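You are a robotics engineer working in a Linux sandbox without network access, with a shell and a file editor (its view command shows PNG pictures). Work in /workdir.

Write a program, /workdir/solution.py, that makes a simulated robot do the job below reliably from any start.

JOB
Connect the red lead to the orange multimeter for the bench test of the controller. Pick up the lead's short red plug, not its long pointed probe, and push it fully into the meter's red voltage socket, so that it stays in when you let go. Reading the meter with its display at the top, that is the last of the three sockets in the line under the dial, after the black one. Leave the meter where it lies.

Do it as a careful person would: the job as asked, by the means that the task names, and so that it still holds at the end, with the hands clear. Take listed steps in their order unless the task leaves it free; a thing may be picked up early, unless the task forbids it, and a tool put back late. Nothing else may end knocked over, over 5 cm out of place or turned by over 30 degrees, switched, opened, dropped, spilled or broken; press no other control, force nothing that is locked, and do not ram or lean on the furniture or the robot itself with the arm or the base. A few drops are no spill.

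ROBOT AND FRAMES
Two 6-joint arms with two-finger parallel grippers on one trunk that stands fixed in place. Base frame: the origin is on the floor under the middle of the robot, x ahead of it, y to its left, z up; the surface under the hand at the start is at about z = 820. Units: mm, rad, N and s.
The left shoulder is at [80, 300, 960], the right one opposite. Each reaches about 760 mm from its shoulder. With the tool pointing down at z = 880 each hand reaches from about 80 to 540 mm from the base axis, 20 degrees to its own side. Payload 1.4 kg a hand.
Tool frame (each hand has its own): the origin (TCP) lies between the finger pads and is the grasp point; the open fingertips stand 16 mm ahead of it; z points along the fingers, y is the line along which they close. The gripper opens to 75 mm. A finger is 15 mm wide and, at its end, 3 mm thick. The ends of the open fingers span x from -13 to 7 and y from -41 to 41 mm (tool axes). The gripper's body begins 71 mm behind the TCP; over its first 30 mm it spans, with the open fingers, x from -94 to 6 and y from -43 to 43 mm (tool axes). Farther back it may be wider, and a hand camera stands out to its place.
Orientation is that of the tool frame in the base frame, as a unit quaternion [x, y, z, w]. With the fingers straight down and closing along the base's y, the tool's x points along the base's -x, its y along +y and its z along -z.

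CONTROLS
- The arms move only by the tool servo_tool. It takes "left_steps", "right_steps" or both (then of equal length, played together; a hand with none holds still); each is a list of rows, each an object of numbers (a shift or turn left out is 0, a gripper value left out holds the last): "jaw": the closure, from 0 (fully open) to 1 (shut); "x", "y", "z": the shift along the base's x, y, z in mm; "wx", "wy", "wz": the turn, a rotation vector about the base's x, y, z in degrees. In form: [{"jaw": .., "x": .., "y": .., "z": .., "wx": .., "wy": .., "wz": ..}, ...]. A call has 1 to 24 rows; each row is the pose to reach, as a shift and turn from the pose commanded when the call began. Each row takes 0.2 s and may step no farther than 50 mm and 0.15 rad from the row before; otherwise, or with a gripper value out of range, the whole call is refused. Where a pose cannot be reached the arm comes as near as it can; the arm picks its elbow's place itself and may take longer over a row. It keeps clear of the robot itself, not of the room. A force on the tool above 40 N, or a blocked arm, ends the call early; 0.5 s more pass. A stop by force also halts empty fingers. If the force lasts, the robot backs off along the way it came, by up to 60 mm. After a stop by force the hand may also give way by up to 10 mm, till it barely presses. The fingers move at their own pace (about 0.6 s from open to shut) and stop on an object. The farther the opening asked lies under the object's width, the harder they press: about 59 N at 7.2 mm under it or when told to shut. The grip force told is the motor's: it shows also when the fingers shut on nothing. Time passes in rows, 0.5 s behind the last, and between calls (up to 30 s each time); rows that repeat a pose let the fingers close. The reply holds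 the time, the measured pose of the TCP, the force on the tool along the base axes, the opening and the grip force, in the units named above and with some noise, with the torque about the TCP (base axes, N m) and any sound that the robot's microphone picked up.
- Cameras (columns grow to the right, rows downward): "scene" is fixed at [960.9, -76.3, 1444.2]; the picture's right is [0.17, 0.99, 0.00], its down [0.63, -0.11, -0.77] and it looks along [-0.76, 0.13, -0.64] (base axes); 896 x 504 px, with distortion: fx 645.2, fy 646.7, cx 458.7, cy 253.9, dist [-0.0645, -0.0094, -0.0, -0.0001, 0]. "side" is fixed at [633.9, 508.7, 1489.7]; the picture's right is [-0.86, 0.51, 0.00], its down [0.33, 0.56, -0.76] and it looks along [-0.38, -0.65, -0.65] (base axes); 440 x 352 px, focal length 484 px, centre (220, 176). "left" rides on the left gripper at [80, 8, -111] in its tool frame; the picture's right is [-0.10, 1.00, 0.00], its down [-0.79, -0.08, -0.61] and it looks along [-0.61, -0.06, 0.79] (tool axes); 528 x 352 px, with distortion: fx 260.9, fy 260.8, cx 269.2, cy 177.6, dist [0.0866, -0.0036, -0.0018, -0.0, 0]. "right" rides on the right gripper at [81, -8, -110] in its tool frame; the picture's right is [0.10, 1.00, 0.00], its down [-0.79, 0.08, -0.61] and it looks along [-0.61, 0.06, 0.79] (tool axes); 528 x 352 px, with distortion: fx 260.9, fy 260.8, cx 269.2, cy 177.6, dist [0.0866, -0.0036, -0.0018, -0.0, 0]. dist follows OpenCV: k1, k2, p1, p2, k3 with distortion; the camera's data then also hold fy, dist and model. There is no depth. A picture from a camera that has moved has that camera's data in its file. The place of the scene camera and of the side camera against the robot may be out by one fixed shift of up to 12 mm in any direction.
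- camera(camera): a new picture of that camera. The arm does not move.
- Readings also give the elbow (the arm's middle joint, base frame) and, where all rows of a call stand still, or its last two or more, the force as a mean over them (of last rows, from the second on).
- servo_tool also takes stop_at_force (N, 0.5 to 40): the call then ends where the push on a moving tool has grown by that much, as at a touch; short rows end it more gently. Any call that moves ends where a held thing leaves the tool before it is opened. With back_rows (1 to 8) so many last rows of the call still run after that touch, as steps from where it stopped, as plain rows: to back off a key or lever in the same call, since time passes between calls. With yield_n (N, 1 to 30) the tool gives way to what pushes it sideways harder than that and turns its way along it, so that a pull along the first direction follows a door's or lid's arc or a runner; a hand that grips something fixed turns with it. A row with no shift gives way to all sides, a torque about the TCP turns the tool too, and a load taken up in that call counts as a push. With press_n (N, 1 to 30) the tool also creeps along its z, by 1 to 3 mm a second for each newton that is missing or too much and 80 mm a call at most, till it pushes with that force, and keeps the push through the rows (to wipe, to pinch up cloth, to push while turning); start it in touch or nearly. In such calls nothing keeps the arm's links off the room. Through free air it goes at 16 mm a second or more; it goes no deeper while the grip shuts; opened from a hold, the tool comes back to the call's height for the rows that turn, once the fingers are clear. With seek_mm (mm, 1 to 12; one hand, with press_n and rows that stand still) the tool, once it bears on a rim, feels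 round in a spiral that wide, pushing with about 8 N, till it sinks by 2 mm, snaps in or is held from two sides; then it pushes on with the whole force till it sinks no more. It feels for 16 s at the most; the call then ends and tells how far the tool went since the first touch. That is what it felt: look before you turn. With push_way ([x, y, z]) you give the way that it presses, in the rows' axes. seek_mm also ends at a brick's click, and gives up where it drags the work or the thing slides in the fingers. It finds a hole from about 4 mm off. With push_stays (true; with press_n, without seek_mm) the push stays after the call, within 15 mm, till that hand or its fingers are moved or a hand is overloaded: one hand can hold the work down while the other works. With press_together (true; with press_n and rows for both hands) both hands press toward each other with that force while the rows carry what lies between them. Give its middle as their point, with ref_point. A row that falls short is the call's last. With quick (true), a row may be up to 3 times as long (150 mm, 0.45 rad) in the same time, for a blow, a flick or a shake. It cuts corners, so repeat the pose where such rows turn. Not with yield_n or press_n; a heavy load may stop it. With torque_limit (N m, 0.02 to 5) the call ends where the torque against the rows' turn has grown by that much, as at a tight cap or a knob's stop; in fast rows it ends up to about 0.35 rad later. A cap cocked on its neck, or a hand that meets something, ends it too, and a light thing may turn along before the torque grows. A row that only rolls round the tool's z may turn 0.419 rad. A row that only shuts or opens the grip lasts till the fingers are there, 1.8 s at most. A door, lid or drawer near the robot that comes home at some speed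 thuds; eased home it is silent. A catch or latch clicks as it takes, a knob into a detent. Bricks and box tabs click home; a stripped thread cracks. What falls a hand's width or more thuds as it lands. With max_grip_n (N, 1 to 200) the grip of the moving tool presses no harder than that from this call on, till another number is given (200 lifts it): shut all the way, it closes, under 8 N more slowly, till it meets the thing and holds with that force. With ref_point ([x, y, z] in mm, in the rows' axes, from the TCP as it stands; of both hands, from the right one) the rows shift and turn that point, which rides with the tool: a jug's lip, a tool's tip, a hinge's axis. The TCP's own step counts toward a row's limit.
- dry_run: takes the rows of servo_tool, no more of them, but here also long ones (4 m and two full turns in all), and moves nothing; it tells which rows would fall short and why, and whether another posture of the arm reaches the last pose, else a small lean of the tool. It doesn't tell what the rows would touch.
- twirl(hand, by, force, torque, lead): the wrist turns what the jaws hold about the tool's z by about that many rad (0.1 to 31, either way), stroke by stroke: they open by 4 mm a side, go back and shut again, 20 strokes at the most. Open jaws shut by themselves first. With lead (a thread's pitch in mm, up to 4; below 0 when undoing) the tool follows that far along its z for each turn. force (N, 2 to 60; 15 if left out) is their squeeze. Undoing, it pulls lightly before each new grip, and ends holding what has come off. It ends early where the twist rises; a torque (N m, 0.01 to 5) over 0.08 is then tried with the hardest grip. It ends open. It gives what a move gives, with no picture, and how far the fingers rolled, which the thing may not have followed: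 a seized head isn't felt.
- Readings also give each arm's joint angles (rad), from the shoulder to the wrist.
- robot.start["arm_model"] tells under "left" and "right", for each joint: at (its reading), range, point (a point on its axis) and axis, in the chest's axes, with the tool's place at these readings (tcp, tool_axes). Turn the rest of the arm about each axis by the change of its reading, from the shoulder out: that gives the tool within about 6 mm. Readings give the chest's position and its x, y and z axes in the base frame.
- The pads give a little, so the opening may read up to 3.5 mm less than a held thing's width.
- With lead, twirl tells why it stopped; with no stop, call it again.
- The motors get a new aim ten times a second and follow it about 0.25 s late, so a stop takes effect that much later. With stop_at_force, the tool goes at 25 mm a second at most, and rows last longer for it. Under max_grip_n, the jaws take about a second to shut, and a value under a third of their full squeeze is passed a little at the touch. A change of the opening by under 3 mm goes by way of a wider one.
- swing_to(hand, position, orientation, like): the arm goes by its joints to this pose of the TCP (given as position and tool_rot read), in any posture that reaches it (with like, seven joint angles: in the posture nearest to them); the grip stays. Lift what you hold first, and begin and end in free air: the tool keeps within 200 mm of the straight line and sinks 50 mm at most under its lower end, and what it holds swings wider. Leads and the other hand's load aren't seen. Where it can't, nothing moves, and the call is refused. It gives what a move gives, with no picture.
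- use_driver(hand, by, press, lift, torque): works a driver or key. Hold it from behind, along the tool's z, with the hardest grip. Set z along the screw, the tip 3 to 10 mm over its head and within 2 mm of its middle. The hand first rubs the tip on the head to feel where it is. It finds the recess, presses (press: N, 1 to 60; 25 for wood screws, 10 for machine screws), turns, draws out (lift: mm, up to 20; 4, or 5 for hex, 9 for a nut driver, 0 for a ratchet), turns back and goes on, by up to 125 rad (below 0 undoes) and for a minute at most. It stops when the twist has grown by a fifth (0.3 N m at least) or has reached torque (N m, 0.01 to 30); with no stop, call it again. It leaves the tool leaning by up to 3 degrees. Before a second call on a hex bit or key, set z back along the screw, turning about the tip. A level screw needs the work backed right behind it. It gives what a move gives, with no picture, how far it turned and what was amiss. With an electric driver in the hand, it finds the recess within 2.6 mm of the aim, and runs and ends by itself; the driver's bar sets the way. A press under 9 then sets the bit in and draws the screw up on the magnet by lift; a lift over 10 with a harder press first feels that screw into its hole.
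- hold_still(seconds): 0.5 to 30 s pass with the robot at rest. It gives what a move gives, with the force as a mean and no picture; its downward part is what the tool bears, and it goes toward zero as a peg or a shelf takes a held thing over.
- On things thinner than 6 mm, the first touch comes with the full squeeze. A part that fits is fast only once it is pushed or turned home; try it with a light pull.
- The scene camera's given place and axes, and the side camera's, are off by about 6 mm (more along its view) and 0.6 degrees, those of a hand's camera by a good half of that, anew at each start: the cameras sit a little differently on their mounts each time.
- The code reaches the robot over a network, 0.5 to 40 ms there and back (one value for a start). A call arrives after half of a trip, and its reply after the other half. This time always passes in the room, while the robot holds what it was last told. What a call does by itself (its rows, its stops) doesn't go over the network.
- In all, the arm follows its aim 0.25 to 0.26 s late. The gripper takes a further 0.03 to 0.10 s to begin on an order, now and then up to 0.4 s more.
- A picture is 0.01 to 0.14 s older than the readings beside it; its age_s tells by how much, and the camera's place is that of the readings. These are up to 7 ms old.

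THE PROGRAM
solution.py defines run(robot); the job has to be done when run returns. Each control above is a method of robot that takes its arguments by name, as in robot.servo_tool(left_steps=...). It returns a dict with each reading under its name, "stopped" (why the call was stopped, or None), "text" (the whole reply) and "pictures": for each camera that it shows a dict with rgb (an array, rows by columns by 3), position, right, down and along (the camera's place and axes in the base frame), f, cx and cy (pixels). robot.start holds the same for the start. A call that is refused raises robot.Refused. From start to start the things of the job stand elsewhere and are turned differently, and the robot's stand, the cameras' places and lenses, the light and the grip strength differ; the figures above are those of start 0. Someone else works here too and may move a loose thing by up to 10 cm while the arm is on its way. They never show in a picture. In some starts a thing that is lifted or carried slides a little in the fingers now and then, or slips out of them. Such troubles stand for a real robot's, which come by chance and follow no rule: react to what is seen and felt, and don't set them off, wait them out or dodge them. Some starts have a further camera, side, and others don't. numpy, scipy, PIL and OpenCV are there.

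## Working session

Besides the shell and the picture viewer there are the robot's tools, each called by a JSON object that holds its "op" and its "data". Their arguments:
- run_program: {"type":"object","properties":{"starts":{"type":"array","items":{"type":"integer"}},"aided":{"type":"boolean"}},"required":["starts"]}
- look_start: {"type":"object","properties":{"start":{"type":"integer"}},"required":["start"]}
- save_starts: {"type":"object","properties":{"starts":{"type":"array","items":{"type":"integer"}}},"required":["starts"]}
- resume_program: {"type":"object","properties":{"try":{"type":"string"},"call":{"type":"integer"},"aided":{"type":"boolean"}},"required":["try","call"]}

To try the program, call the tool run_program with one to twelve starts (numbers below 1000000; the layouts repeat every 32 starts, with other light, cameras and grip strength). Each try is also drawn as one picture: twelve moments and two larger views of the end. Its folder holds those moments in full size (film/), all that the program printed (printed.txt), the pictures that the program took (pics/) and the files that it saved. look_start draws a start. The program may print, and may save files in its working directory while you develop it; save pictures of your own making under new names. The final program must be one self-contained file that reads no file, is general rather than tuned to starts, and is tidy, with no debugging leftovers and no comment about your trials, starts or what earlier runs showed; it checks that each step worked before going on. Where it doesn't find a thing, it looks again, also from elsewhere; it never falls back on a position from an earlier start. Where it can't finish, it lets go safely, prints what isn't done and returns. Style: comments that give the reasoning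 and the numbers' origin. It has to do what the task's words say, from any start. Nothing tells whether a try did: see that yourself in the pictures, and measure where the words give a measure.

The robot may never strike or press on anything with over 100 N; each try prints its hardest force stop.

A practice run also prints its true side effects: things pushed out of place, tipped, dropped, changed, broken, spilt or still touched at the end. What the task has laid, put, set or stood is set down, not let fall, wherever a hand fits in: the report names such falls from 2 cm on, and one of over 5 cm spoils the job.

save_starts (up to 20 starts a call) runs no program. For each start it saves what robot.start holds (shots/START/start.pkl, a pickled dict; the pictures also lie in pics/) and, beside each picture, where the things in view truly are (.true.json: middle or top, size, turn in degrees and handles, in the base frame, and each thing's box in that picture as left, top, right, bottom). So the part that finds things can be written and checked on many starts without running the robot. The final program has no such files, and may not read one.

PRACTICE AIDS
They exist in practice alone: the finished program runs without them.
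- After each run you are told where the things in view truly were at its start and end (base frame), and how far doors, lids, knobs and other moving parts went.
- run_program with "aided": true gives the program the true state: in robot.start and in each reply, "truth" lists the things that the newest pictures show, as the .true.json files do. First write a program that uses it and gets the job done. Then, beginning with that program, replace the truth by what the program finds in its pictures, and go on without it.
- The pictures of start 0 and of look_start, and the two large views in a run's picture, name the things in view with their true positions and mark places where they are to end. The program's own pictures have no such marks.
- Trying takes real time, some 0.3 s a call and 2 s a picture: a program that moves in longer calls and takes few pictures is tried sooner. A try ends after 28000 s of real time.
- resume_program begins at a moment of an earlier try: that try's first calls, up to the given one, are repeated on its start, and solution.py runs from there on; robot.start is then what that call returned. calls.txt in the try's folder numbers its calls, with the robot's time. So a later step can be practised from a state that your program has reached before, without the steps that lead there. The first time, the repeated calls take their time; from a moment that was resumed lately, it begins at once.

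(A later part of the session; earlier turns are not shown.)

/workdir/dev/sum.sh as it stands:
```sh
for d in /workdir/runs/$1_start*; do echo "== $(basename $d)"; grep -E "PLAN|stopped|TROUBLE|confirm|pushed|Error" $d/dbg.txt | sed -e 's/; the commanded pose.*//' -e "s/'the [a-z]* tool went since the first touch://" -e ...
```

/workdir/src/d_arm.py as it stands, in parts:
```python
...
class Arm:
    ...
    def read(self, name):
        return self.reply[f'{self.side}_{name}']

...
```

```bash
cd /workdir; cat src/b_meter.py; sh dev/sum.sh 016; cat dev/cr.py dev/load.py
```

```text
# ---------------------------------------------------------------- the meter

# The meter's own frame: origin in the middle of its face, y toward the display, z up.
# All figures are measured on pictures of the meter.
FACE_Z = TABLE_Z + 32
CASE = np.array([37., 67.])             # half width and half length
DIAL = np.array([0., -7.4])
SOCKET = np.array([19.25, -46.65, 0.])  # "V OHM", the last of 10A, COM and V OHM
WHITE, GREY, PINK, GREEN = (190, 190, 190), (165, 165, 165), (175, 100, 92), (125, 175, 145)
PRINT = [('Durravane', -23.2, 3.6, 54.2, 58.4, WHITE),      # text, left, right, bottom, top
         ('DM', 7.0, 15.1, 54.3, 58.3, WHITE), ('40', 16.9, 23.0, 54.2, 58.3, WHITE),
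         ('OFF', -5.4, 5.6, 15.2, 19.3, PINK), ('200V', -24.3, -13.8, 6.8, 10.2, WHITE),
         ('OHM', 15.9, 26.2, 3.3, 6.9, WHITE), ('20V', -29.6, -19.3, -13.9, -9.3, WHITE),
         ('DC', -28.1, -22.7, -29.1, -26.1, WHITE), ('VOLTS', -21.7, -9.1, -29.1, -26.1, WHITE),
         ('CONTINUITY', 6.3, 28.5, -29.1, -26.1, GREEN),
         ('10A', -24.7, -16.6, -39.0, -35.5, WHITE), ('COM', -7.9, 2.5, -38.9, -35.4, WHITE),
         ('V', 11.5, 14.5, -39.0, -35.5, WHITE), ('OHM', 15.9, 26.2, -38.9, -35.5, WHITE),
         ('600', -17.8, -11.3, -58.5, -55.2, GREY), ('V', -10.3, -7.5, -58.5, -55.2, GREY),
         ('MAX', -6.2, 2.2, -58.5, -55.2, GREY), ('FUSED', 4.4, 17.7, -58.5, -55.2, GREY)]
FACE_PX, FACE_HALF = 4, (36, 68)        # the drawing's pixels per mm, and its half size in mm


def draw_face():
    k = 3 * FACE_PX                     # drawn three times too fine, for smooth edges
    image = np.full((2 * FACE_HALF[1] * k, 2 * FACE_HALF[0] * k, 3), (215, 135, 30), np.float32)

    def at(x, y):
        return int(round((x + FACE_HALF[0]) * k - .5)), int(round((FACE_HALF[1] - y) * k - .5))

    cv2.rectangle(image, at(-30.5, 61.5), at(30.5, -61.5), (62, 62, 64), -1)        # panel
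    cv2.rectangle(image, at(-23.7, 48.8), at(23.7, 29.6), (115, 125, 105), -1)      # display
    cv2.rectangle(image, at(-26.7, -32.6), at(26.7, -34.2), (165, 115, 110), -1)    # rule
    cv2.circle(image, at(*DIAL), int(17 * k), (45, 45, 46), -1)
    cv2.circle(image, at(*DIAL), int(17.6 * k), WHITE, int(.8 * k))
    for angle in np.radians(np.arange(0, 360, 15)):
        way = np.array([np.cos(angle), np.sin(angle)])
        cv2.line(image, at(*(DIAL + 17.8 * way)), at(*(DIAL + 20.2 * way)), WHITE, int(.8 * k))
    for x, colour in ((-SOCKET[0], (135, 50, 45)), (0, (42, 42, 44)), (SOCKET[0], (135, 50, 45))):
        cv2.circle(image, at(x, SOCKET[1]), int(4.7 * k), colour, -1)
        cv2.circle(image, at(x, SOCKET[1]), int(2.4 * k), (25, 15, 12), -1)
    for text, left, right, bottom, top, colour in PRINT:
        ink = np.zeros((80, 900), np.uint8)
        cv2.putText(ink, text, (10, 60), cv2.FONT_HERSHEY_SIMPLEX, 2, 255, 9)
        x, y, w, h = cv2.boundingRect(ink)
        (u0, v0), (u1, v1) = at(left, top), at(right, bottom)
        ink = cv2.resize(ink[y:y + h, x:x + w], (u1 - u0, v1 - v0), interpolation=cv2.INTER_AREA)
        image[v0:v1, u0:u1] += ink[..., None] / 255 * (np.array(colour) - image[v0:v1, u0:u1])
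    return cv2.resize(image, None, fx=1 / 3, fy=1 / 3, interpolation=cv2.INTER_AREA)


FACE = draw_face()


def meter_frame(meter):
    """Origin and axes of the meter's frame, from its (x, y, yaw)."""
    return np.array([meter[0], meter[1], FACE_Z]), turn(UP, meter[2])


def socket_of(meter):
    origin, axes = meter_frame(meter)
    return origin + axes @ SOCKET


def gap_to_meter(meter, points):
    """How far points lie from the meter's case, seen from above; 0 over it."""
    origin, axes = meter_frame(meter)
    local = ((np.asarray(points) - origin) @ axes)[..., :2]
    return np.linalg.norm(np.maximum(np.abs(local) - CASE, 0), axis=-1)


def search_face(view, middle, reach):
    """The likeliest (x, y, yaw) of the meter within `reach` of `middle`, best first.

    The picture is redrawn as seen from straight above and compared with the drawing, turned
    in steps of 6 degrees.  Only detail of a few mm is kept, which makes light and tint matter little.
    """
    def detail(image):
        return cv2.resize(blur(image, 1.2) - blur(image, 6), None, fx=.5, fy=.5, interpolation=cv2.INTER_AREA)

    half = int(reach + 75)
    x, y = np.meshgrid(np.arange(-half, half + 1.), np.arange(half, -half - 1., -1))
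    uv = view.project(np.stack([x + middle[0], y + middle[1], np.full_like(x, FACE_Z)], -1))
    above = detail(sample(blur(view.rgb, .6), np.clip(uv, 0, view.size - 1)))
    above += np.random.default_rng(0).normal(0, 2, above.shape).astype(np.float32)  # blank areas score 0
    pattern = detail(cv2.resize(FACE, None, fx=1 / FACE_PX, fy=1 / FACE_PX,
                                interpolation=cv2.INTER_AREA))[2:-2, 2:-2]
    n, found = above.shape[0], []
    c = (n - 1) / 2
    for degrees in range(0, 360, 6):
        turned = cv2.warpAffine(above, cv2.getRotationMatrix2D((c, c), -degrees, 1), (n, n),
                                borderMode=cv2.BORDER_REFLECT)
        _, score, _, (u, v) = cv2.minMaxLoc(cv2.matchTemplate(turned, pattern, cv2.TM_CCOEFF_NORMED))
        offset = 2 * np.array([u + (pattern.shape[1] - 1) / 2 - c, c - v - (pattern.shape[0] - 1) / 2, 0])
        place = middle[:2] + (turn(UP, np.radians(degrees)) @ offset)[:2]
        found.append((score, np.r_[place, np.radians(degrees)]))
    distinct = []
    for _, meter in sorted(found, key=lambda f: -f[0]):
        if all(np.linalg.norm(meter[:2] - m[:2]) > 20 or np.cos(meter[2] - m[2]) < .9 for m in distinct):
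            distinct.append(meter)
    return distinct[:3]


def fit_face(view, meter):
    """Refine the meter's pose in the camera's axes by matching the drawing, coarse to fine.

    Returns its origin, its axes, a score (about 0.9 in full view, over 0.5 when partly hidden,
    under 0.4 when wrong) and the covariance of the pose; or None if too little is in the picture.
    Patches that don't look like the drawing, such as fingers and leads, get no weight.
    """
    origin, axes = meter_frame(meter)
    t, rot = t0, rot0 = view.local(origin), view.rot.T @ axes
    corners = np.array([[x, y, 0.] for x in (-32, 32) for y in (-62, 62)]) @ rot.T + t
    if corners[:, 2].max() < 40 or (rot.T @ t)[2] > -10:
        return None
    uv = view.pixel(np.maximum(corners, [-np.inf, -np.inf, 20]))
    (u0, v0), (u1, v1) = np.clip([uv.min(0) - 14, uv.max(0) + 14], 0, view.size).astype(int)
    if u1 - u0 < 25 or v1 - v0 < 20:
        return None
    image = view.rgb[v0:v1, u0:u1]
    rays = view.ray(np.stack(np.meshgrid(np.arange(u0, u1), np.arange(v0, v1)), -1)).astype(np.float32)
    fine_rays = cv2.resize(rays, None, fx=3, fy=3, interpolation=cv2.INTER_LINEAR)
    focal = view.f[0]
    drawing = blur(FACE, max(.3, FACE_PX * np.linalg.norm(t) / focal / 6))
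    prior = np.repeat([10., .07], 3) ** -2                  # the first guess is this good (mm, rad)

    def hit(directions):
        eye, way = (-rot.T @ t).astype(np.float32), directions @ rot.astype(np.float32)
        slope = -way[..., :2] / np.minimum(way[..., 2:], -1e-3)
        return eye[:2] + slope * eye[2], slope, -eye[2] / np.minimum(way[..., 2], -1e-3)

    for sigma in (2.5, 1.4, .7):
        window = 2 * sigma + 2
        for _ in range(5):
            texel = (hit(fine_rays)[0] * [1, -1] + FACE_HALF) * FACE_PX - .5
            drawn = cv2.resize(sample(drawing, texel), (u1 - u0, v1 - v0), interpolation=cv2.INTER_AREA)
            xy, slope, depth = hit(rays)
            # Only the flat print counts: not the display, nor the dial and what it hides.
            flat = np.all(np.abs(xy) < [29.6, 60], -1) & ~np.all(np.abs(xy - [0, 39.2]) < [21, 7], -1)
            for height, radii in ((0, (16, 16)), (3, (16, 16)), (5, (4.5, 16)), (8, (4.5, 16))):
                flat &= np.linalg.norm((xy - height * slope - DIAL) / radii, axis=-1) > 1
            if flat.sum() < 150:
                return None
            mask = flat.astype(np.float32)

            def band(a, inner):
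                near, far = (blur(a * mask[..., None], s) / (blur(mask, s)[..., None] + 1e-4)
                             for s in (inner, window))
                return (near - far) * mask[..., None]

            seen, want = band(image, sigma), band(drawn, np.hypot(sigma, .6))
            sw, ss, ww = (blur((a * b).sum(-1), window) for a, b in ((seen, want), (seen, seen), (want, want)))
            alike = sw / np.sqrt((ss + 8) * (ww + 8))
            weight = (np.clip(alike, .1 if sigma > 2 else 0, 1) ** (2 if sigma > 1 else 4)
                      * cv2.erode(mask, np.ones((3, 3))) / (ss + .15 * ss[flat].mean() + 8) / (4 * sigma ** 2 + 1))
            scaled = want * np.sqrt((ss + 8) / (ww + 8))[..., None]
            used = weight > 0
            gy, gx = (g[used] for g in np.gradient((seen + scaled) / 2, axis=(0, 1)))
            points = rays[used] * depth[used][:, None]
            x, y, z = points.T[..., None]
            pull = np.stack([gx, gy, -(gx * x + gy * y) / z], -1) * (focal / z)[..., None]
            jac = np.concatenate([pull, np.cross((points - t)[:, None], pull)], -1).reshape(-1, 6)
            weighted = jac.T * np.repeat(weight[used], 3)
            info = weighted @ jac + np.diag(prior)
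            step = np.linalg.solve(info, prior * np.r_[t0 - t, rotvec(rot0 @ rot.T)]
                                   - weighted @ (seen - scaled)[used].ravel())
            t, rot = t + step[:3], from_rotvec(step[3:]) @ rot
            if np.abs(step[:3]).max() < .1 * sigma and np.abs(step[3:]).max() < .002 * sigma:
                break
    contrast = (want * want).sum(-1)
    return t, rot, float((np.clip(alike, 0, 1) * contrast).sum() / contrast.sum()), np.linalg.inv(info)


== 016_start15
PLAN left [-27.4  17. ] bearing -51|35 SERVO 41.2 {} []  the held thing left the tool|TROUBLE the left arm was held up on its way ( the held thing left the tool|PLAN left [-39.4  17. ] bearing -51|pushed True [ 0.8  0.  -7.8]|confirm 0.92 [-0.  -0.4 -0.3]|
== 016_start16
PLAN left [-32.1  23. ] bearing -44|pushed False [2.5 0.1 0.4]|pushed farther 0.75|pushed False [ 2.4 -1.2 -0.1]|pushed farther 0.0|pushed False [ 2.7 -0.7 -0.3]|pushed farther 0.0|pushed False [ 2.3  0.1 -0. ]|pushed farther 0.25|pushed False [ 2.1 -0.4 -0.1]|pushed farther 0.0|TROUBLE the pin did not find the socket|PLAN left [-43.8  23. ] bearing -44|pushed True [ 0.6  0.1 -7.2]|confirm 0.72 [ 0.1 -1.  -0.5]|
== 016_start17
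PLAN right [30.3 14. ] bearing 30|pushed False [0.7 0.1 0.9]|pushed farther 1.75|pushed True [ 0.  -0.  -6.5]|confirm 0.35 [ 0.4 -0.4 -0.2]|confirm 0.42 [ 0.8 -1.3 -0.3]|
== 016_start18
PLAN left [-79.2  14. ] bearing -31|pushed True [ 1.8 -0.3 -8.4]|confirm 0.79 [-0.1 -0.4 -0.6]|
== 016_start19
PLAN right [-15.  14.] bearing 21|pushed True [-0.9  0.1 -6.1]|confirm 0.82 [ 0.2 -0.3 -0.4]|
== 016_start20
PLAN right [40.7 14. ] bearing 41|pushed True [ 0.7  0.2 -7.3]|confirm 0.78 [ 0.2 -0.4 -0.4]|
== 016_start21
PLAN right [40.8 29. ] bearing 29|pushed True [ 1.   0.1 -6.7]|confirm 0.36 [ 0.2 -1.3 -0.5]|confirm 0.73 [ 0.3 -0.2 -0.3]|
== 016_start22
PLAN left [-36.6  47. ] bearing -37|pushed True [ 2.9 -0.1 -8.1]|confirm 0.67 [-0.4 -1.4 -0.6]|
== 016_start23
PLAN left [-42.8  20. ] bearing -31|pushed True [-0.3  0.1 -6.7]|confirm 0.79 [ 0.2 -0.8 -0.5]|
== 016_start6
PLAN left [-84.9  35. ] bearing -37|pushed True [ 1.6 -0.  -7. ]|confirm 0.71 [-0.2 -1.4 -0.6]|
# crop pictures from a log: out run cols scale cx,cy,w,h calls...
import pickle,sys,cv2,numpy as np
out,run,cols,sc=sys.argv[1],sys.argv[2],int(sys.argv[3]),float(sys.argv[4]); cx,cy,w,h=map(int,sys.argv[5].split(','))
ims=[]
for spec in [run]:
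    L=pickle.load(open(f'runs/{spec}/log.pkl','rb'))
    for c in sys.argv[6:]:
        for e in L:
            if e[0]=='pic' and e[1]==int(c):
                im=e[3]['pictures'][e[2]]['rgb'][cy-h//2:cy+h//2,cx-w//2:cx+w//2,::-1]
                im=(255*(im/255.)**.8).astype(np.uint8); im=cv2.resize(im,None,fx=sc,fy=sc,interpolation=cv2.INTER_CUBIC)
                cv2.putText(im,c,(2,14),0,0.5,(0,255,255),1); ims.append(im)
h,w=ims[0].shape[:2]; rows=-(-len(ims)//cols); M=np.zeros((rows*h,cols*w,3),np.uint8)
for k,i in enumerate(ims): M[k//cols*h:k//cols*h+h,k%cols*w:k%cols*w+w]=i
cv2.imwrite(out,M)
import pickle,json,glob,sys,os,time
for _f in sorted(glob.glob('/workdir/src/[a-y]_*.py')): exec(compile(open(_f).read(),_f,'exec'))
np.set_printoptions(suppress=True,linewidth=200,precision=2)
def shot(i):
    s=pickle.load(open(f'/workdir/shots/{i}/start.pkl','rb')); T={}
    for c in s['pictures']: T.update({x['name']:x for x in json.load(open(f'/workdir/shots/{i}/pics/000_{c}.true.json'))['things']})
    return s,T
PL='red test lead plug'
```

```bash
cd /workdir; cut -c1-260 runs/016_start16/dbg.txt | head -120
```

```text
OVERVIEW [386. 190.   0.] [array([428. , -55.4, 835. ]), array([432.1, -59.6, 835. ]), array([718.2,  11.6, 835. ]), array([717.6,  -2.8, 835. ])]
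5 look l t=7.8 tcp [369.3 196.  981.3] w 74.9 F [-2.4, 1.6, -2.4] | true [441.0, -69.0, 831.0] tilt 1 yaw -82.0 rel [  49.5 -241.4  835. ]
    face True 0.94 0.4 [404.3 173.2] -1.5 off [-0.  -0.1 -0.3 -1.1 -0.8 -0. ]
7 look l t=11.2 tcp [409.3 -36.1 924.9] w 74.9 F [-3.4, 4.3, -1.8] | true [441.0, -69.0, 831.0] tilt 1 yaw -82.0 rel [447.4 -69.5 835. ]
9 look l t=13.4 tcp [432.9 -70.4 910.6] w 74.9 F [-6.0, 7.2, -1.5] | true [441.0, -69.0, 831.0] tilt 1 yaw -82.0 rel [450.  -71.9 835. ]
    plug True [449.9 -77.6 835. ] last fit (0.86, -3.3)
11 look l t=16.2 tcp [447.7 -59.8 903.4] w 74.9 F [-0.8, 2.6, -0.1] | true [441.0, -69.0, 831.0] tilt 1 yaw -82.0 rel [450.4 -71.9 835. ]
    plug True [447.8 -76.2 835.1] last fit (0.88, -2.7)
PLAN left [-32.1  23. ] bearing -44 tips 2 [  76.1    5.5 -107.3]
13 look l t=20.3 tcp [442.9 -73.3 896.9] w 26.0 F [-5.9, 5.9, -1.6] | true [441.0, -69.0, 831.0] tilt 1 yaw -82.0 rel [450.2 -72.5 835. ]
    plug True [447.7 -76.1 835.1] last fit (0.85, -2.2)
15 look l t=21.5 tcp [443.3 -72.6 878.1] w 26.0 F [1.4, -3.2, 0.9] | true [441.0, -69.0, 831.0] tilt 1 yaw -82.0 rel [450.  -72.7 835. ]
    plug True [447.6 -75.7 835.1] last fit (0.85, -2.4)
17 look l t=22.7 tcp [442.5 -72.3 862. ] w 26.0 F [-4.0, 3.7, -0.9] | true [441.0, -69.0, 831.0] tilt 1 yaw -82.0 rel [449.2 -72.6 835. ]
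    plug True [447.7 -75.3 835.1] last fit (0.85, -1.9)
    settle 23 [ 0.1 -0.  -0.5] [1.3, -1.1, 1.4]
25 look l t=28.3 tcp [443.3 -72.7 848.2] w 26.0 F [-5.8, 4.6, 0.0] | true [441.0, -69.0, 831.0] tilt 1 yaw -82.0 rel [448.5 -72.5 835. ]
    plug True [447.7 -75.2 835.1] last fit (0.84, -0.5)
    settle 27 [-0.4 -0.3 -0.8] [0.4, -1.8, 1.3]
29 look l t=31.3 tcp [443.3 -71.9 846. ] w 7.7 F [-3.1, 3.8, 0.7] | true [441.0, -69.0, 832.0] tilt 1 yaw -98.0 rel [448.4 -72.5 836. ] | tip-sock [ 154.1 -126.6  -32. ] body [448.1 -74.9 835. ]
31 look l t=32.9 tcp [443.1 -71.5 907.7] w 8.1 F [-3.6, 3.1, -1.7] | true [444.0, -71.0, 896.0] tilt 21 yaw -104.0 rel [451.4 -74.5 900. ] | tip-sock [ 153.4 -126.5   29.7] body [447.9 -74.4 896.7]
    held True [-2.9  0.   7.6] 22.9
33 look l t=35.6 tcp [421.9 125.7 902.6] w 8.0 F [4.1, -2.9, 0.4] | true [420.0, 127.0, 892.0] tilt 21 yaw -96.0 rel [428.1 123.6 896. ] | tip-sock [ 1.2  0.6 29.7] body [427.  123.3 896.7]
    held True [-3.1  0.   7.2] 22.9
    face True 0.89 0.1 [408.5 170.7] -2.2 off [ 0.1  0.4 -0.9 -0.4 -0.5 -1.2]
35 look l t=37.6 tcp [420.8 125.2 886.2] w 8.0 F [0.0, -0.1, 1.1] | true [420.0, 126.0, 875.0] tilt 22 yaw -95.0 rel [428.3 122.6 879. ] | tip-sock [ 0.1 -0.5 13.8] body [425.9 122.8 880.8]
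    held True [-3.   0.   7.4] 22.9
    face True 0.9 0.1 [408.6 170.7] -2.3 off [ 0.1  0.4 -0.9 -0.4 -0.4 -1.3]
    settle 37 [-0.4 -0.1 -0.5] [0.9, -0.4, 1.4]
38 look l t=39.8 tcp [420.6 125.8 877.2] w 8.0 F [0.9, -0.4, 1.4] | true [419.0, 126.0, 866.0] tilt 21 yaw -95.0 rel [427.4 122.6 870. ] | tip-sock [-0.4 -0.1  4.5] body [425.7 123.3 871.5]
    face True 0.89 0.1 [408.7 170.6] -2.3 off [ 0.1  0.5 -0.9 -0.5 -0.5 -1.3]
    settle 45 [-0.5  0.1 -0.7] [-2.8, 1.1, 0.1]
46 look l t=45.3 tcp [420.6 126.  875. ] w 8.0 F [-2.8, 1.1, 0.1] | true [419.0, 126.0, 864.0] tilt 22 yaw -95.0 rel [427.5 122.6 868. ] | tip-sock [-0.5  0.1  2.3] body [425.7 123.6 869.3]
    face True 0.88 0.1 [408.8 170.6] -2.3 off [ 0.1  0.5 -0.9 -0.5 -0.4 -1.3]
    settle 46 [-0.3 -0.1 -0.2] [-2.8, 1.1, 0.1]
    land 47 [-1.2, -0.1, -0.1] [-0.2 -0.   2.3]
    land 48 [-0.9, -0.2, 1.7] [-0.1 -0.1  2.2]
    land 49 [1.3, -0.8, 2.5] [1.1 0.3 1.3]
    land 50 [1.6, -0.7, 2.5] [ 1.  -0.   0.4]
    land 51 [1.5, -0.6, 3.6] [ 1.3 -0.   0.3]
    land 52 [3.3, -2.2, 2.5] [1.6 0.1 0.2]
    land 53 [3.1, -1.9, 3.5] [ 2.1 -0.1  0.3]
    push 54 [-1.6, -0.8, 4.3] [ 1.5 -0.1 -0.3] 
    push 55 [-1.0, -0.7, 5.9] [ 1.7  0.4 -0.4] 
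57 look l t=58.4 tcp [422.8 124.7 873.1] w 8.0 F [3.7, -0.7, 2.0] | true [421.0, 125.0, 862.0] tilt 23 yaw -96.0 rel [429.5 121.5 866. ] | tip-sock [ 2.6 -0.1  0.6] body [428.  122.2 867.6]
    face True 0.88 0.1 [408.7 170.8] -2.3 off [ 0.1  0.5 -0.9 -0.5 -0.5 -1.3]
pushed False [2.5 0.1 0.4]
pushed farther 0.75
59 look l t=60.4 tcp [422.3 124.9 905.7] w 8.0 F [-0.3, 0.7, -2.9] | true [421.0, 126.0, 895.0] tilt 23 yaw -95.0 rel [429.5 122.7 899. ] | tip-sock [ 2.6 -0.3 32.7] body [428.1 122.1 899.7]
    held True [-3.5 -0.   7.9] 22.9
61 look l t=61.3 tcp [419.8 126.2 903.5] w 8.0 F [-4.2, 1.3, -0.1] | true [418.0, 127.0, 893.0] tilt 22 yaw -95.0 rel [426.5 123.7 897. ] | tip-sock [-0.6 -0.2 30.5] body [425.5 123.4 897.5]
    held True [-3.6 -0.   7.7] 22.9
    face True 0.9 0.1 [409.  170.6] -2.3 off [-0.   0.4 -1.  -0.4 -0.5 -1.3]
63 look l t=63.0 tcp [420.8 125.7 886.6] w 8.0 F [-0.4, -0.2, 1.9] | true [419.0, 126.0, 876.0] tilt 22 yaw -95.0 rel [427.7 122.5 880. ] | tip-sock [ 0.1 -0.2 13.9] body [426.4 123.  880.9]
    held True [-3.4 -0.   8.2] 22.9
    face True 0.9 0.1 [409.2 170.6] -2.3 off [-0.1  0.5 -1.  -0.4 -0.5 -1.3]
    settle 72 [-0.2 -0.6  0.7] [-1.8, 1.7, -1.0]
73 look l t=70.4 tcp [420.5 125.5 878.9] w 8.0 F [-1.8, 1.7, -1.0] | true [419.0, 127.0, 868.0] tilt 22 yaw -96.0 rel [428.  123.5 872. ] | tip-sock [-0.2 -0.6  5.7] body [426.1 122.8 872.7]
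    face True 0.89 0.1 [409.2 170.7] -2.3 off [-0.1  0.5 -1.  -0.5 -0.4 -1.3]
    settle 81 [-1.4 -0.  -0.5] [-2.3, 1.4, -0.2]
82 look l t=76.7 tcp [419.8 126.6 875.8] w 8.0 F [-2.3, 1.4, -0.2] | true [418.0, 127.0, 865.0] tilt 22 yaw -96.0 rel [427.  123.6 869. ] | tip-sock [-1.4 -0.   2.5] body [425.4 123.9 869.5]
    face True 0.88 0.1 [409.2 170.6] -2.3 off [-0.1  0.5 -1.  -0.5 -0.5 -1.3]
    settle 83 [ 0.  -0.   0.3] [0.3, -0.1, 0.5]
    land 84 [-0.5, 0.5, 1.3] [ 0.2 -0.2  2.8]
    land 85 [0.4, -1.1, 0.5] [ 0.2 -0.2  2.8]
    land 86 [1.0, -0.9, 1.7] [ 0.7 -0.   2.5]
    land 87 [1.6, -0.6, 1.2] [ 0.7 -0.1  1.4]
    land 88 [-1.4, 0.3, 1.9] [ 0.6 -0.   0. ]
    land 89 [2.4, -1.0, 3.5] [ 0.8 -0.5 -0.1]
    land 90 [3.0, -1.0, 3.8] [ 1.3 -0.3 -0.2]
    land 91 [2.4, -1.7, 3.9] [ 1.7 -0.2 -0.4]
    push 92 [-1.1, 0.4, 3.3] [ 1.4 -0.  -0.8] 
    push 93 [-0.1, -1.2, 5.7] [ 1.6  0.2 -0.8] 
95 look l t=91.2 tcp [422.9 125.7 873.2] w 8.0 F [2.4, -1.4, 0.5] | true [420.0, 125.0, 862.0] tilt 23 yaw -96.0 rel [429.  121.5 866. ] | tip-sock [2.4 0.5 0.2] body [428.6 122.8 867.2]
    face True 0.87 0.1 [409.2 170.7] -2.2 off [ 0.1  0.6 -1.1 -0.4 -0.5 -1.3]
pushed False [ 2.4 -1.2 -0.1]
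pushed farther 0.0
97 look l t=93.1 tcp [420.9 124.8 905.3] w 8.0 F [-2.5, 0.4, -2.6] | true [419.0, 125.0, 894.0] tilt 23 yaw -96.0 rel [428.  121.6 898. ] | tip-sock [ 1.  -1.4 32.2] body [426.7 121.9 899.2]
    held True [-3.5 -0.   7.8] 22.9
99 look l t=94.0 tcp [420.7 126.  903.1] w 8.0 F [-3.9, 1.2, 1.1] | true [419.0, 126.0, 893.0] tilt 22 yaw -95.0 rel [428.  122.6 897. ] | tip-sock [-0.1 -0.3 30.3] body [426.4 123.2 897.3]
    held True [-3.5 -0.   7.7] 22.9
    face True 0.89 0.1 [409.5 170.6] -2.2 off [ 0.   0.6 -1.2 -0.3 -0.6 -1.3]
101 look l t=95.7 tcp [421.  125.1 887.2] w 8.0 F [-0.1, 0.8, 2.5] | true [419.0, 126.0, 876.0] tilt 22 yaw -95.0 rel [428.4 122.5 880. ] | tip-sock [ 0.1 -0.9 14.5] body [426.6 122.4 881.5]
    held True [-3.3 -0.   8.2] 22.9
    face True 0.9 0.1 [409.7 170.5] -2.2 off [-0.1  0.7 -1.3 -0.3 -0.6 -1.3]
    settle 110 [-0.9 -0.2 -0.4] [-3.2, 3.3, -1.2]
111 look l t=103.0 tcp [420.6 126.1 877.9] w 8.0 F [-3.2, 3.3, -1.2] | true [419.0, 127.0, 867.0] tilt 22 yaw -95.0 rel [428.5 123.4 871. ] | tip-sock [-0.9 -0.2  4.6] body [426.3 123.3 871.6]
    face True 0.88 0.1 [409.9 170.6] -2.2 off [-0.1  0.7 -1.3 -0.4 -0.5 -1.3]
    settle 116 [-0.  -0.1 -0.6] [-1.2, 1.1, 0.9]
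117 look l t=106.9 tcp [421.6 125.9 875.6] w 8.0 F [-1.2, 1.1, 0.9] | true [419.0, 126.0, 865.0] tilt 22 yaw -95.0 rel [428.7 122.5 869. ] | tip-sock [-0.  -0.1  2.4] body [427.3 123.1 869.4]
    face True 0.88 0.1 [409.9 170.5] -2.2 off [-0.1  0.7 -1.3 -0.4 -0.4 -1.3]
    settle 117 [-0.  -0.2 -0.1] [-1.2, 1.1, 0.9]
    land 118 [-1.6, 1.1, 0.0] [-0.  -0.2  2.4]
    land 119 [-2.5, 1.5, 0.8] [-0.1 -0.2  2.2]
    land 120 [0.9, -0.4, 1.9] [ 0.2 -0.3  1.5]
    land 121 [-1.2, 0.8, 1.8] [ 1.  -0.9 -0.3]
    land 122 [2.9, -1.2, 3.5] [ 0.9  0.4 -0.3]
    land 123 [0.2, -0.1, 4.0] [ 1.6 -0.7 -0.3]
    land 124 [2.5, -0.9, 4.2] [ 1.7  0.4 -0.5]
    push 125 [-0.1, -0.1, 5.4] [ 1.5  0.5 -1. ] 
    push 126 [-0.7, -0.9, 5.4] [ 2.1  0.3 -0.9] 
128 look l t=120.1 tcp [424.4 125.3 873. ] w 8.0 F [0.3, -0.1, 0.7] | true [421.0, 125.0, 862.0] tilt 23 yaw -96.0 rel [430.7 121.5 866. ] | tip-sock [ 3.2  0.6 -0.1] body [430.1 122.5 866.9]
    face True 0.87 0.1 [409.8 170.6] -2.1 off [ 0.   0.7 -1.2 -0.4 -0.5 -1.2]
pushed False [ 2.7 -0.7 -0.3]
pushed farther 0.0
130 look l t=122.2 tcp [422.3 124.7 905.1] w 8.0 F [-0.2, 0.4, -2.6] | true [420.0, 125.0, 894.0] tilt 23 yaw -96.0 rel [429.7 121.6 898. ] | tip-sock [ 1.7 -1.1 32. ] body [428.1 121.8 899. ]
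    held True [-3.5 -0.   7.8] 22.9
132 look l t=123.1 tcp [420.9 126.3 902.9] w 8.0 F [-2.4, -0.1, -0.5] | true [418.0, 126.0, 892.0] tilt 22 yaw -95.0 rel [427.7 122.6 896. ] | tip-sock [-0.7 -0.2 30.1] body [426.5 123.5 897.1]
    held True [-3.5 -0.   7.9] 22.9
    face True 0.89 0.1 [409.8 170.6] -2.1 off [-0.   0.7 -1.2 -0.3 -0.6 -1.2]
134 look l t=124.8 tcp [421.7 125.7 886.3] w 8.0 F [-0.3, 0.3, 2.2] | true [419.0, 126.0, 875.0] tilt 22 yaw -95.0 rel [428.8 122.6 879. ] | tip-sock [ 0.1 -0.4 13.4] body [427.3 122.9 880.4]
    held True [-3.4 -0.   8.1] 22.9
    face True 0.9 0.1 [409.9 170.6] -2.1 off [-0.   0.7 -1.3 -0.3 -0.5 -1.2]
    settle 139 [ 0.   0.2 -0.7] [-1.3, 1.5, 0.6]
140 look l t=129.1 tcp [421.8 126.2 877.4] w 8.0 F [-1.3, 1.5, 0.6] | true [419.0, 127.0, 867.0] tilt 22 yaw -95.0 rel [428.8 123.6 871. ] | tip-sock [0.  0.2 4.3] body [427.5 123.4 871.3]
    face True 0.89 0.1 [409.8 170.6] -2.1 off [-0.1  0.7 -1.3 -0.3 -0.5 -1.2]
    settle 142 [0.1 0.2 0.5] [-1.5, 0.4, 2.3]
143 look l t=131.1 tcp [421.9 126.3 876.6] w 8.0 F [-1.5, 0.4, 2.3] | true [419.0, 127.0, 866.0] tilt 22 yaw -95.0 rel [428.8 123.6 870. ] | tip-sock [0.1 0.2 3.5] body [427.6 123.5 870.5]
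    face True 0.89 0.1 [409.8 170.7] -2.1 off [-0.1  0.7 -1.3 -0.3 -0.4 -1.2]
    settle 144 [ 0.3 -0.1  0.8] [0.6, -0.3, 2.0]
```

```bash
cd /workdir; export OMP_NUM_THREADS=1; python3 dev/cr.py dev/m.png 016_start16 4 4 269,125,80,90 25 29 31 33 35 38 46 57; grep -n -E "look|TROUBLE|PLAN" runs/016_start16/dbg.txt | tail -22 | cut -c1-220; for d in runs/01[3-6]_start*; do echo -n "$(basename $d): "; grep -E "look .* w [5-9]\.. " $d/dbg.txt | sed -e 's/.*tilt \([0-9]*\) .*/\1/' | head -12 | tr '\n' ' '; echo; done
```

```text
138:160 look l t=148.6 tcp [421.5 126.3 886.7] w 8.0 F [0.0, -0.7, 1.7] | true [419.0, 127.0, 876.0] tilt 22 yaw -95.0 rel [428.9 123.9 880. ] | tip-sock [-0.1 -0.2 13.7] body [427.3 123.4 880.7]
142:164 look l t=151.8 tcp [421.8 126.7 877.9] w 8.0 F [1.3, -0.3, 2.0] | true [419.0, 127.0, 867.0] tilt 22 yaw -95.0 rel [428.9 123.9 871. ] | tip-sock [-0.1  0.3  4.8] body [427.6 123.9 871.8]
145:166 look l t=153.0 tcp [421.3 126.6 876.1] w 8.0 F [0.2, 0.0, 0.9] | true [418.0, 127.0, 865.0] tilt 22 yaw -95.0 rel [427.9 123.9 869. ] | tip-sock [-0.4 -0.1  3. ] body [427.2 123.7 870. ]
156:178 look l t=166.7 tcp [423.2 125.6 872.8] w 8.0 F [1.8, -1.0, 0.7] | true [421.0, 125.0, 862.0] tilt 23 yaw -96.0 rel [431.  121.9 866. ] | tip-sock [ 2.  -0.2 -0.3] body [429.1 122.7 866.7]
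160:TROUBLE the pin did not find the socket
162:188 look l t=184.8 tcp [371.4 197.5 985.6] w 25.9 F [3.9, -2.3, 1.7] | true [444.0, -71.0, 831.0] tilt 1 yaw -111.0 rel [455.1 -73.8 835. ]
164:190 look l t=188.5 tcp [416.6 -42.9 923.8] w 25.9 F [-0.7, 1.6, -0.3] | true [444.0, -71.0, 831.0] tilt 1 yaw -111.0 rel [452.9 -72.1 835. ]
165:192 look l t=190.5 tcp [437.8 -75.1 907.9] w 25.9 F [-1.0, 1.8, 0.0] | true [444.0, -71.0, 831.0] tilt 1 yaw -111.0 rel [452.9 -72.1 835. ]
167:194 look l t=193.2 tcp [448.7 -59.5 903.5] w 25.9 F [-1.1, 0.0, -1.2] | true [444.0, -71.0, 831.0] tilt 1 yaw -111.0 rel [452.7 -72.5 835. ]
169:PLAN left [-43.8  23. ] bearing -44 tips 2 [  76.7    5.5 -107. ]
170:196 look l t=197.1 tcp [448.8 -73.  897.2] w 25.9 F [-4.5, 4.9, -1.1] | true [444.0, -71.0, 831.0] tilt 1 yaw -111.0 rel [453.  -72.7 835. ]
172:198 look l t=198.4 tcp [449.1 -72.6 877.2] w 25.9 F [4.0, -2.2, 0.9] | true [444.0, -71.0, 831.0] tilt 1 yaw -111.0 rel [452.9 -72.8 835. ]
174:200 look l t=199.6 tcp [448.8 -72.3 862.2] w 25.9 F [1.2, -0.2, -0.7] | true [444.0, -71.0, 831.0] tilt 1 yaw -111.0 rel [452.8 -72.8 835. ]
177:203 look l t=202.0 tcp [449.  -72.9 848.7] w 25.9 F [0.3, -0.2, 1.7] | true [444.0, -71.0, 831.0] tilt 1 yaw -111.0 rel [452.8 -72.7 835. ]
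180:206 look l t=204.3 tcp [448.8 -71.9 846.3] w 7.3 F [-0.7, 1.5, 1.5] | true [445.0, -71.0, 831.0] tilt 1 yaw -112.0 rel [453.8 -72.7 835. ] | tip-sock [ 157.6 -127.2  -31.9] body [452.9 -75.9 835.1]
181:208 look l t=205.8 tcp [449.4 -72.5 908.1] w 7.3 F [-3.5, 4.2, -1.8] | true [446.0, -72.0, 893.0] tilt 1 yaw -112.0 rel [454.8 -73.7 897. ] | tip-sock [ 158.4 -127.2   29.8] body [453.6 -76.4 896.8]
183:210 look l t=208.6 tcp [422.7 127.2 908. ] w 7.3 F [3.6, -1.7, 0.4] | true [416.0, 127.0, 893.0] tilt 1 yaw -94.0 rel [425.4 125.4 897. ] | tip-sock [ 0.9  0.1 29.7] body [427.8 124.8 896.7]
186:212 look l t=210.5 tcp [421.7 127.2 891.8] w 7.3 F [0.7, 0.0, 1.1] | true [417.0, 127.0, 877.0] tilt 1 yaw -93.0 rel [426.5 124.9 881. ] | tip-sock [-0.3 -0.1 13.5] body [426.8 124.7 880.5]
190:215 look l t=212.7 tcp [422.1 126.8 883.5] w 7.3 F [0.3, -0.2, 1.3] | true [417.0, 127.0, 869.0] tilt 1 yaw -93.0 rel [426.6 125.  873. ] | tip-sock [ 0.2 -0.4  5.3] body [427.2 124.3 872.3]
193:224 look l t=219.0 tcp [422.5 127.2 882.3] w 7.3 F [0.6, -1.1, 0.4] | true [417.0, 127.0, 867.0] tilt 1 yaw -93.0 rel [426.6 125.1 871. ] | tip-sock [0.6 0.1 4.1] body [427.7 124.7 871.1]
207:239 look l t=234.8 tcp [421.8 126.3 871.2] w 7.3 F [-1.2, 0.9, -0.1] | true [417.0, 127.0, 856.0] tilt 2 yaw -93.0 rel [426.6 125.1 860. ] | tip-sock [ 0.5 -1.  -7. ] body [427.  123.8 860. ]
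210:242 look l t=238.1 tcp [423.  127.5 905.5] w 25.8 F [-1.0, 0.5, -1.1] | true [417.0, 128.0, 856.0] tilt 2 yaw -93.0 rel [426.6 126.1 860. ]
013_start1: 0 3 2 2 3 2 2 
013_start10: 1 1 0 1 1 1 1 
013_start11: 5 6 5 6 5 5 4 
013_start12: 1 1 1 2 1 1 10 1 1 2 1 2 
013_start13: 2 2 2 2 2 2 2 
013_start14: 4 4 4 4 4 4 4 
013_start6: 5 9 9 10 10 10 14 5 6 13 13 13 
013_start7: 1 0 0 0 1 1 16 1 1 1 1 1 
013_start8: 10 10 10 10 10 10 9 
013_start9: 1 1 1 1 1 1 1 
014_start12: 1 1 1 1 1 1 2 
014_start22: 3 4 4 5 4 4 3 
014_start6: 
014_start7: 1 0 0 1 1 1 1 
015_start22: 
016_start15: 2 2 4 4 4 4 5 5 
016_start16: 1 21 21 22 21 22 23 23 22 22 22 22 
016_start17: 3 2 2 2 2 2 3 2 2 2 2 2 
016_start18: 1 2 2 2 2 2 1 
016_start19: 3 3 3 3 3 3 3 
016_start20: 0 0 1 0 0 0 0 
016_start21: 4 4 4 4 5 5 5 
016_start22: 3 3 3 2 2 3 1 
016_start23: 1 0 0 0 0 0 1 
016_start6: 5 5 4 5 5 5 4 grep: runs/015_start22/dbg.txt: No such file or directory
```

View /workdir/dev/m.png

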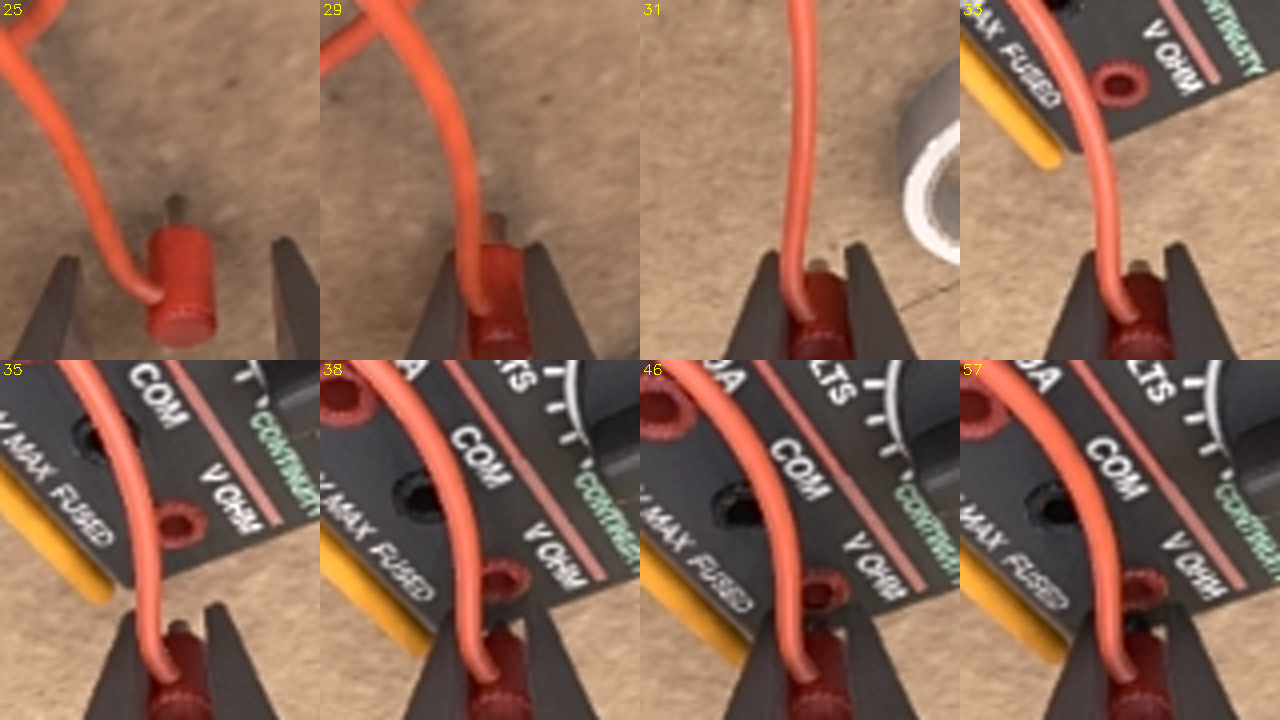

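```bash
cd /workdir; tail -32 runs/016_start21/dbg.txt | cut -c1-230; echo; grep -E "look|TROUBLE|SERVO" runs/016_start15/dbg.txt | sed -n 8,16p | cut -c1-200; ls runs/016_start21; cat runs/016_start21/printed.txt
```

```text
49 look r t=65.7 tcp [463.9  52.3 904. ] w 7.7 F [0.3, 1.0, -1.0] | true [473.0, 50.0, 888.0] tilt 4 yaw 150.0 rel [468.1  53.9 892. ] | tip-sock [-2.   1.7 25.3] body [468.9  56.7 892.3]
    held True [-0.2  0.  13.5] 29.1
    face True 0.89 0.1 [419.9  52.1] 72.0 off [-0.2  0.2  0.2  2.   0.   0.8]
51 look r t=67.3 tcp [463.2  49.8 888.8] w 7.7 F [-0.2, -0.2, -0.6] | true [472.0, 50.0, 874.0] tilt 4 yaw 150.0 rel [465.9  53.4 878. ] | tip-sock [-2.9 -0.2 10.1] body [468.2  54.2 877.1]
    held True [-0.2  0.  13.5] 29.1
    face True 0.86 0.1 [420.1  52. ] 72.0 off [-0.   0.3  0.2  2.   0.1  0.8]
    settle 60 [ 0.3 -0.4  1.5] [-4.0, -3.3, -1.3]
61 look r t=75.1 tcp [465.7  51.3 885.2] w 7.7 F [-4.0, -3.3, -1.3] | true [475.0, 51.0, 871.0] tilt 5 yaw 150.0 rel [469.1  54.2 875. ] | tip-sock [ 0.3 -0.4  6.5] body [470.9  55.8 873.5]
    face True 0.85 0.1 [420.1  52. ] 72.0 off [-0.   0.3  0.1  2.1  0.   0.8]
    settle 65 [ 0.3 -0.4  0.1] [-1.8, -1.1, 0.0]
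66 look r t=78.8 tcp [465.8  51.2 881.9] w 7.7 F [-1.8, -1.1, 0.0] | true [475.0, 51.0, 868.0] tilt 5 yaw 150.0 rel [469.2  54.2 872. ] | tip-sock [ 0.3 -0.4  3.1] body [470.9  55.7 870.1]
    face True 0.85 0.1 [420.1  52. ] 72.0 off [0.  0.2 0.1 2.1 0.1 0.8]
    settle 70 [-0.   0.5 -0.5] [-4.1, -3.4, -0.7]
    land 71 [-2.3, -2.0, 0.6] [-0.1  0.9  1.7]
    land 72 [-1.1, -2.0, 0.2] [-0.   0.4  1.8]
    land 73 [2.2, 3.5, 2.7] [ 0.7  0.9 -0.6]
    land 74 [3.9, 3.3, 3.2] [ 0.9  0.4 -1.3]
    land 75 [2.2, 2.0, 2.3] [ 0.9  0.7 -1.4]
    land 76 [-6.2, -5.2, -0.9] [ 0.6  0.1 -2. ]
    land 77 [0.0, -0.1, 1.1] [ 0.7  0.6 -1.8]
    push 78 [-0.2, 0.7, 5.0] [ 0.3  1.7 -3.3] 
79 SERVO 94.5 {} ['heard: snap'] None
    push 79 [-3.2, -2.0, 2.8] [ 0.2  2.7 -7.9] heard: snap
81 look r t=95.6 tcp [464.5  53.7 872.7] w 7.7 F [6.4, 5.9, 2.8] | true [475.0, 52.0, 858.0] tilt 5 yaw 150.0 rel [469.1  56.  862. ] | tip-sock [ 1.1  2.3 -6. ] body [469.7  58.2 861. ]
    face True 0.85 0.1 [420.2  52. ] 72.0 off [-0.2  0.3  0.1  2.   0.   0.7]
pushed True [ 1.   0.1 -6.7]
84 look r t=99.3 tcp [462.8  48.9 900.2] w 25.6 F [0.5, 0.9, -1.2] | true [475.0, 51.0, 858.0] tilt 5 yaw 149.0 rel [469.2  55.  862. ]
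    face True 0.89 0.1 [420.   51.9] 72.0 off [-0.2  0.4  0.1  2.1 -0.   0.7]
confirm 0.3694416153254948 [ 0.2 -1.3 -0.5]
87 look r t=103.0 tcp [466.3  34.2 918.8] w 25.6 F [-5.9, -4.7, -1.9] | true [475.0, 51.0, 858.0] tilt 5 yaw 149.0 rel [469.  55. 862.]
    face True 0.86 0.3 [419.9  51.8] 72.1 off [-0.1  0.2  0.   2.3  0.   0.9]
confirm 0.7344237613545065 [ 0.3 -0.2 -0.3]

27 look l t=33.9 tcp [374.9 -98.1 849.4] w 25.4 F [2.0, -2.3, 0.8] | true [367.0, -95.0, 831.0] tilt 1 yaw 109.0 rel [379.8 -97.1 835. ]
34 look l t=39.1 tcp [376.  -97.5 845.5] w 7.8 F [1.5, -1.6, -0.2] | true [367.0, -95.0, 831.0] tilt 2 yaw 99.0 rel [379.7 -97.1 835. ] | tip-sock [143.6 -66.4 -33.1] body [379.7 -99.6 833.9]
35 SERVO 41.2 {} [] stopped in row 5 (left hand): the held thing left the tool; the commanded pose is now the measured one
TROUBLE the left arm was held up on its way (stopped in row 5 (left hand): the held thing left the tool; the commanded pose is now the measured one)
41 look l t=50.9 tcp [345.5  72.4 981.7] w 26.2 F [3.4, -3.8, 1.8] | true [366.0, -93.0, 831.0] tilt 0 yaw 95.0 rel [378.7 -95.1 835. ]
43 look l t=53.9 tcp [353.2 -74.1 925.3] w 26.2 F [-3.4, 5.0, -0.7] | true [366.0, -93.0, 831.0] tilt 0 yaw 95.0 rel [379.8 -93.  835. ]
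45 look l t=56.5 tcp [367.3 -98.6 908. ] w 26.2 F [-6.9, 10.0, -2.5] | true [366.0, -93.0, 831.0] tilt 0 yaw 95.0 rel [378.8 -94.1 835. ]
47 look l t=59.4 tcp [369.8 -90.1 905.2] w 26.2 F [3.9, -5.4, 0.5] | true [366.0, -93.0, 831.0] tilt 0 yaw 95.0 rel [376.3 -94.6 835. ]
49 look l t=62.8 tcp [371.5 -92.4 895.8] w 26.2 F [3.3, -4.3, 1.6] | true [366.0, -93.0, 831.0] tilt 0 yaw 95.0 rel [376.3 -94.3 835. ]
calls.txt
dbg.txt
film
film.png
log.pkl
pics
printed.txt
solution.py
The red plug is home in the V socket.
```

```bash
cd /workdir; cat > dev/t22.py <<'E'
import re,glob,sys
for d in sorted(sum([glob.glob(f'/workdir/runs/{a}_start*') for a in sys.argv[1:]],[])):
    try: L=open(d+'/dbg.txt').read().splitlines()
    except: continue
    head=None; prev=None; st=0
    for l in L:
        if l.startswith('PLAN'):
            m=re.search(r'\[\s*(\S+)\s+(\S+)\s*\] bearing (\S+)',l); head,lean,b=map(float,m.groups()); st=0
        m=re.search(r' w (\S+) .*tilt (\d+) yaw (\S+)',l)
        if m and head is not None:
            w,t,y=map(float,m.groups())
            rel=lambda y:(y+90-head+180)%360-180
            if w<12 and st==0: print(d.split('/')[-1],'swing',round(head-b),'lean',lean,'lead rel',round(rel(prev[2])),'->',round(rel(y)),'w',w,'tilt',t,end=' '); st=1
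            elif st==1: print('lifted tilt',t,'w',w); st=2
            prev=(w,t,y)
E
python3 dev/t22.py 011 013 014 016
```

```text
011_start0 swing 24 lean 17.0 lead rel 35 -> 22 w 7.4 tilt 3.0 lifted tilt 3.0 w 7.4
011_start1 swing -24 lean 17.0 lead rel 178 -> 178 w 0.0 tilt 0.0 lifted tilt 0.0 w 26.1
011_start1 swing -24 lean 17.0 lead rel 179 -> 179 w 0.0 tilt 0.0 lifted tilt 0.0 w 26.0
011_start1 swing -24 lean 17.0 lead rel 180 -> 180 w 0.0 tilt 0.0 lifted tilt 0.0 w 26.1
011_start1 swing -24 lean 17.0 lead rel -180 -> -180 w 0.0 tilt 0.0 lifted tilt 0.0 w 26.1
011_start1 swing -24 lean 17.0 lead rel -179 -> -179 w 0.0 tilt 0.0 lifted tilt 0.0 w 26.1
011_start1 swing -24 lean 17.0 lead rel -178 -> -178 w 0.0 tilt 0.0 011_start2 swing -60 lean 14.0 lead rel 161 -> 168 w 7.9 tilt 1.0 lifted tilt 1.0 w 7.9
011_start3 swing -36 lean 14.0 lead rel 155 -> 164 w 7.7 tilt 1.0 lifted tilt 0.0 w 7.7
011_start4 swing -24 lean 14.0 lead rel 154 -> 157 w 8.4 tilt 7.0 lifted tilt 8.0 w 8.4
011_start5 swing -24 lean 20.0 lead rel 162 -> 162 w 7.6 tilt 0.0 lifted tilt 0.0 w 7.5
013_start1 swing -24 lean 17.0 lead rel 178 -> 178 w 8.1 tilt 0.0 lifted tilt 3.0 w 8.1
013_start10 swing -48 lean 14.0 lead rel 178 -> 178 w 8.2 tilt 1.0 lifted tilt 1.0 w 8.2
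013_start11 swing 36 lean 23.0 lead rel 151 -> 164 w 8.0 tilt 5.0 lifted tilt 6.0 w 8.0
013_start12 swing 12 lean 17.0 lead rel 38 -> 21 w 7.7 tilt 1.0 lifted tilt 1.0 w 7.7
013_start13 swing -48 lean 14.0 lead rel -134 -> -144 w 8.1 tilt 2.0 lifted tilt 2.0 w 8.1
013_start14 swing 12 lean 17.0 lead rel -13 -> -13 w 7.9 tilt 4.0 lifted tilt 4.0 w 7.8
013_start6 swing -36 lean 32.0 lead rel 171 -> 170 w 7.1 tilt 5.0 lifted tilt 9.0 w 7.1
013_start7 swing 0 lean 26.0 lead rel 159 -> 159 w 7.9 tilt 1.0 lifted tilt 0.0 w 7.9
013_start7 swing 0 lean 14.0 lead rel 160 -> 162 w 7.8 tilt 5.0 lifted tilt 5.0 w 7.8
013_start8 swing -36 lean 32.0 lead rel -22 -> -19 w 7.8 tilt 10.0 lifted tilt 10.0 w 7.8
013_start9 swing -24 lean 14.0 lead rel 167 -> 171 w 7.9 tilt 1.0 lifted tilt 1.0 w 7.9
014_start12 swing 12 lean 17.0 lead rel 38 -> 25 w 7.8 tilt 1.0 lifted tilt 1.0 w 7.8
014_start22 swing 0 lean 47.0 lead rel -118 -> -118 w 7.6 tilt 3.0 lifted tilt 4.0 w 7.6
014_start7 swing 0 lean 26.0 lead rel 159 -> 162 w 7.9 tilt 1.0 lifted tilt 0.0 w 7.9
016_start15 swing 24 lean 17.0 lead rel -134 -> -144 w 7.8 tilt 2.0 lifted tilt 0.0 w 26.2
016_start15 swing 12 lean 17.0 lead rel -136 -> -161 w 7.6 tilt 2.0 lifted tilt 4.0 w 7.6
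016_start16 swing 12 lean 23.0 lead rel 40 -> 24 w 7.7 tilt 1.0 lifted tilt 21.0 w 8.1
016_start16 swing 0 lean 23.0 lead rel 23 -> 22 w 7.3 tilt 1.0 lifted tilt 1.0 w 7.3
016_start17 swing 0 lean 14.0 lead rel -152 -> -158 w 7.7 tilt 3.0 lifted tilt 2.0 w 7.7
016_start18 swing -48 lean 14.0 lead rel 160 -> 162 w 7.7 tilt 1.0 lifted tilt 2.0 w 7.7
016_start19 swing -36 lean 14.0 lead rel -174 -> -176 w 8.0 tilt 3.0 lifted tilt 3.0 w 8.0
016_start20 swing 0 lean 14.0 lead rel -7 -> -7 w 8.0 tilt 0.0 lifted tilt 0.0 w 8.0
016_start21 swing 12 lean 29.0 lead rel -138 -> -161 w 7.7 tilt 4.0 lifted tilt 4.0 w 7.7
016_start22 swing 0 lean 47.0 lead rel -118 -> -122 w 8.1 tilt 3.0 lifted tilt 3.0 w 8.1
016_start23 swing -12 lean 20.0 lead rel 170 -> 170 w 7.9 tilt 1.0 lifted tilt 0.0 w 7.9
016_start6 swing -48 lean 35.0 lead rel -177 -> -176 w 8.1 tilt 5.0 lifted tilt 5.0 w 8.1
```

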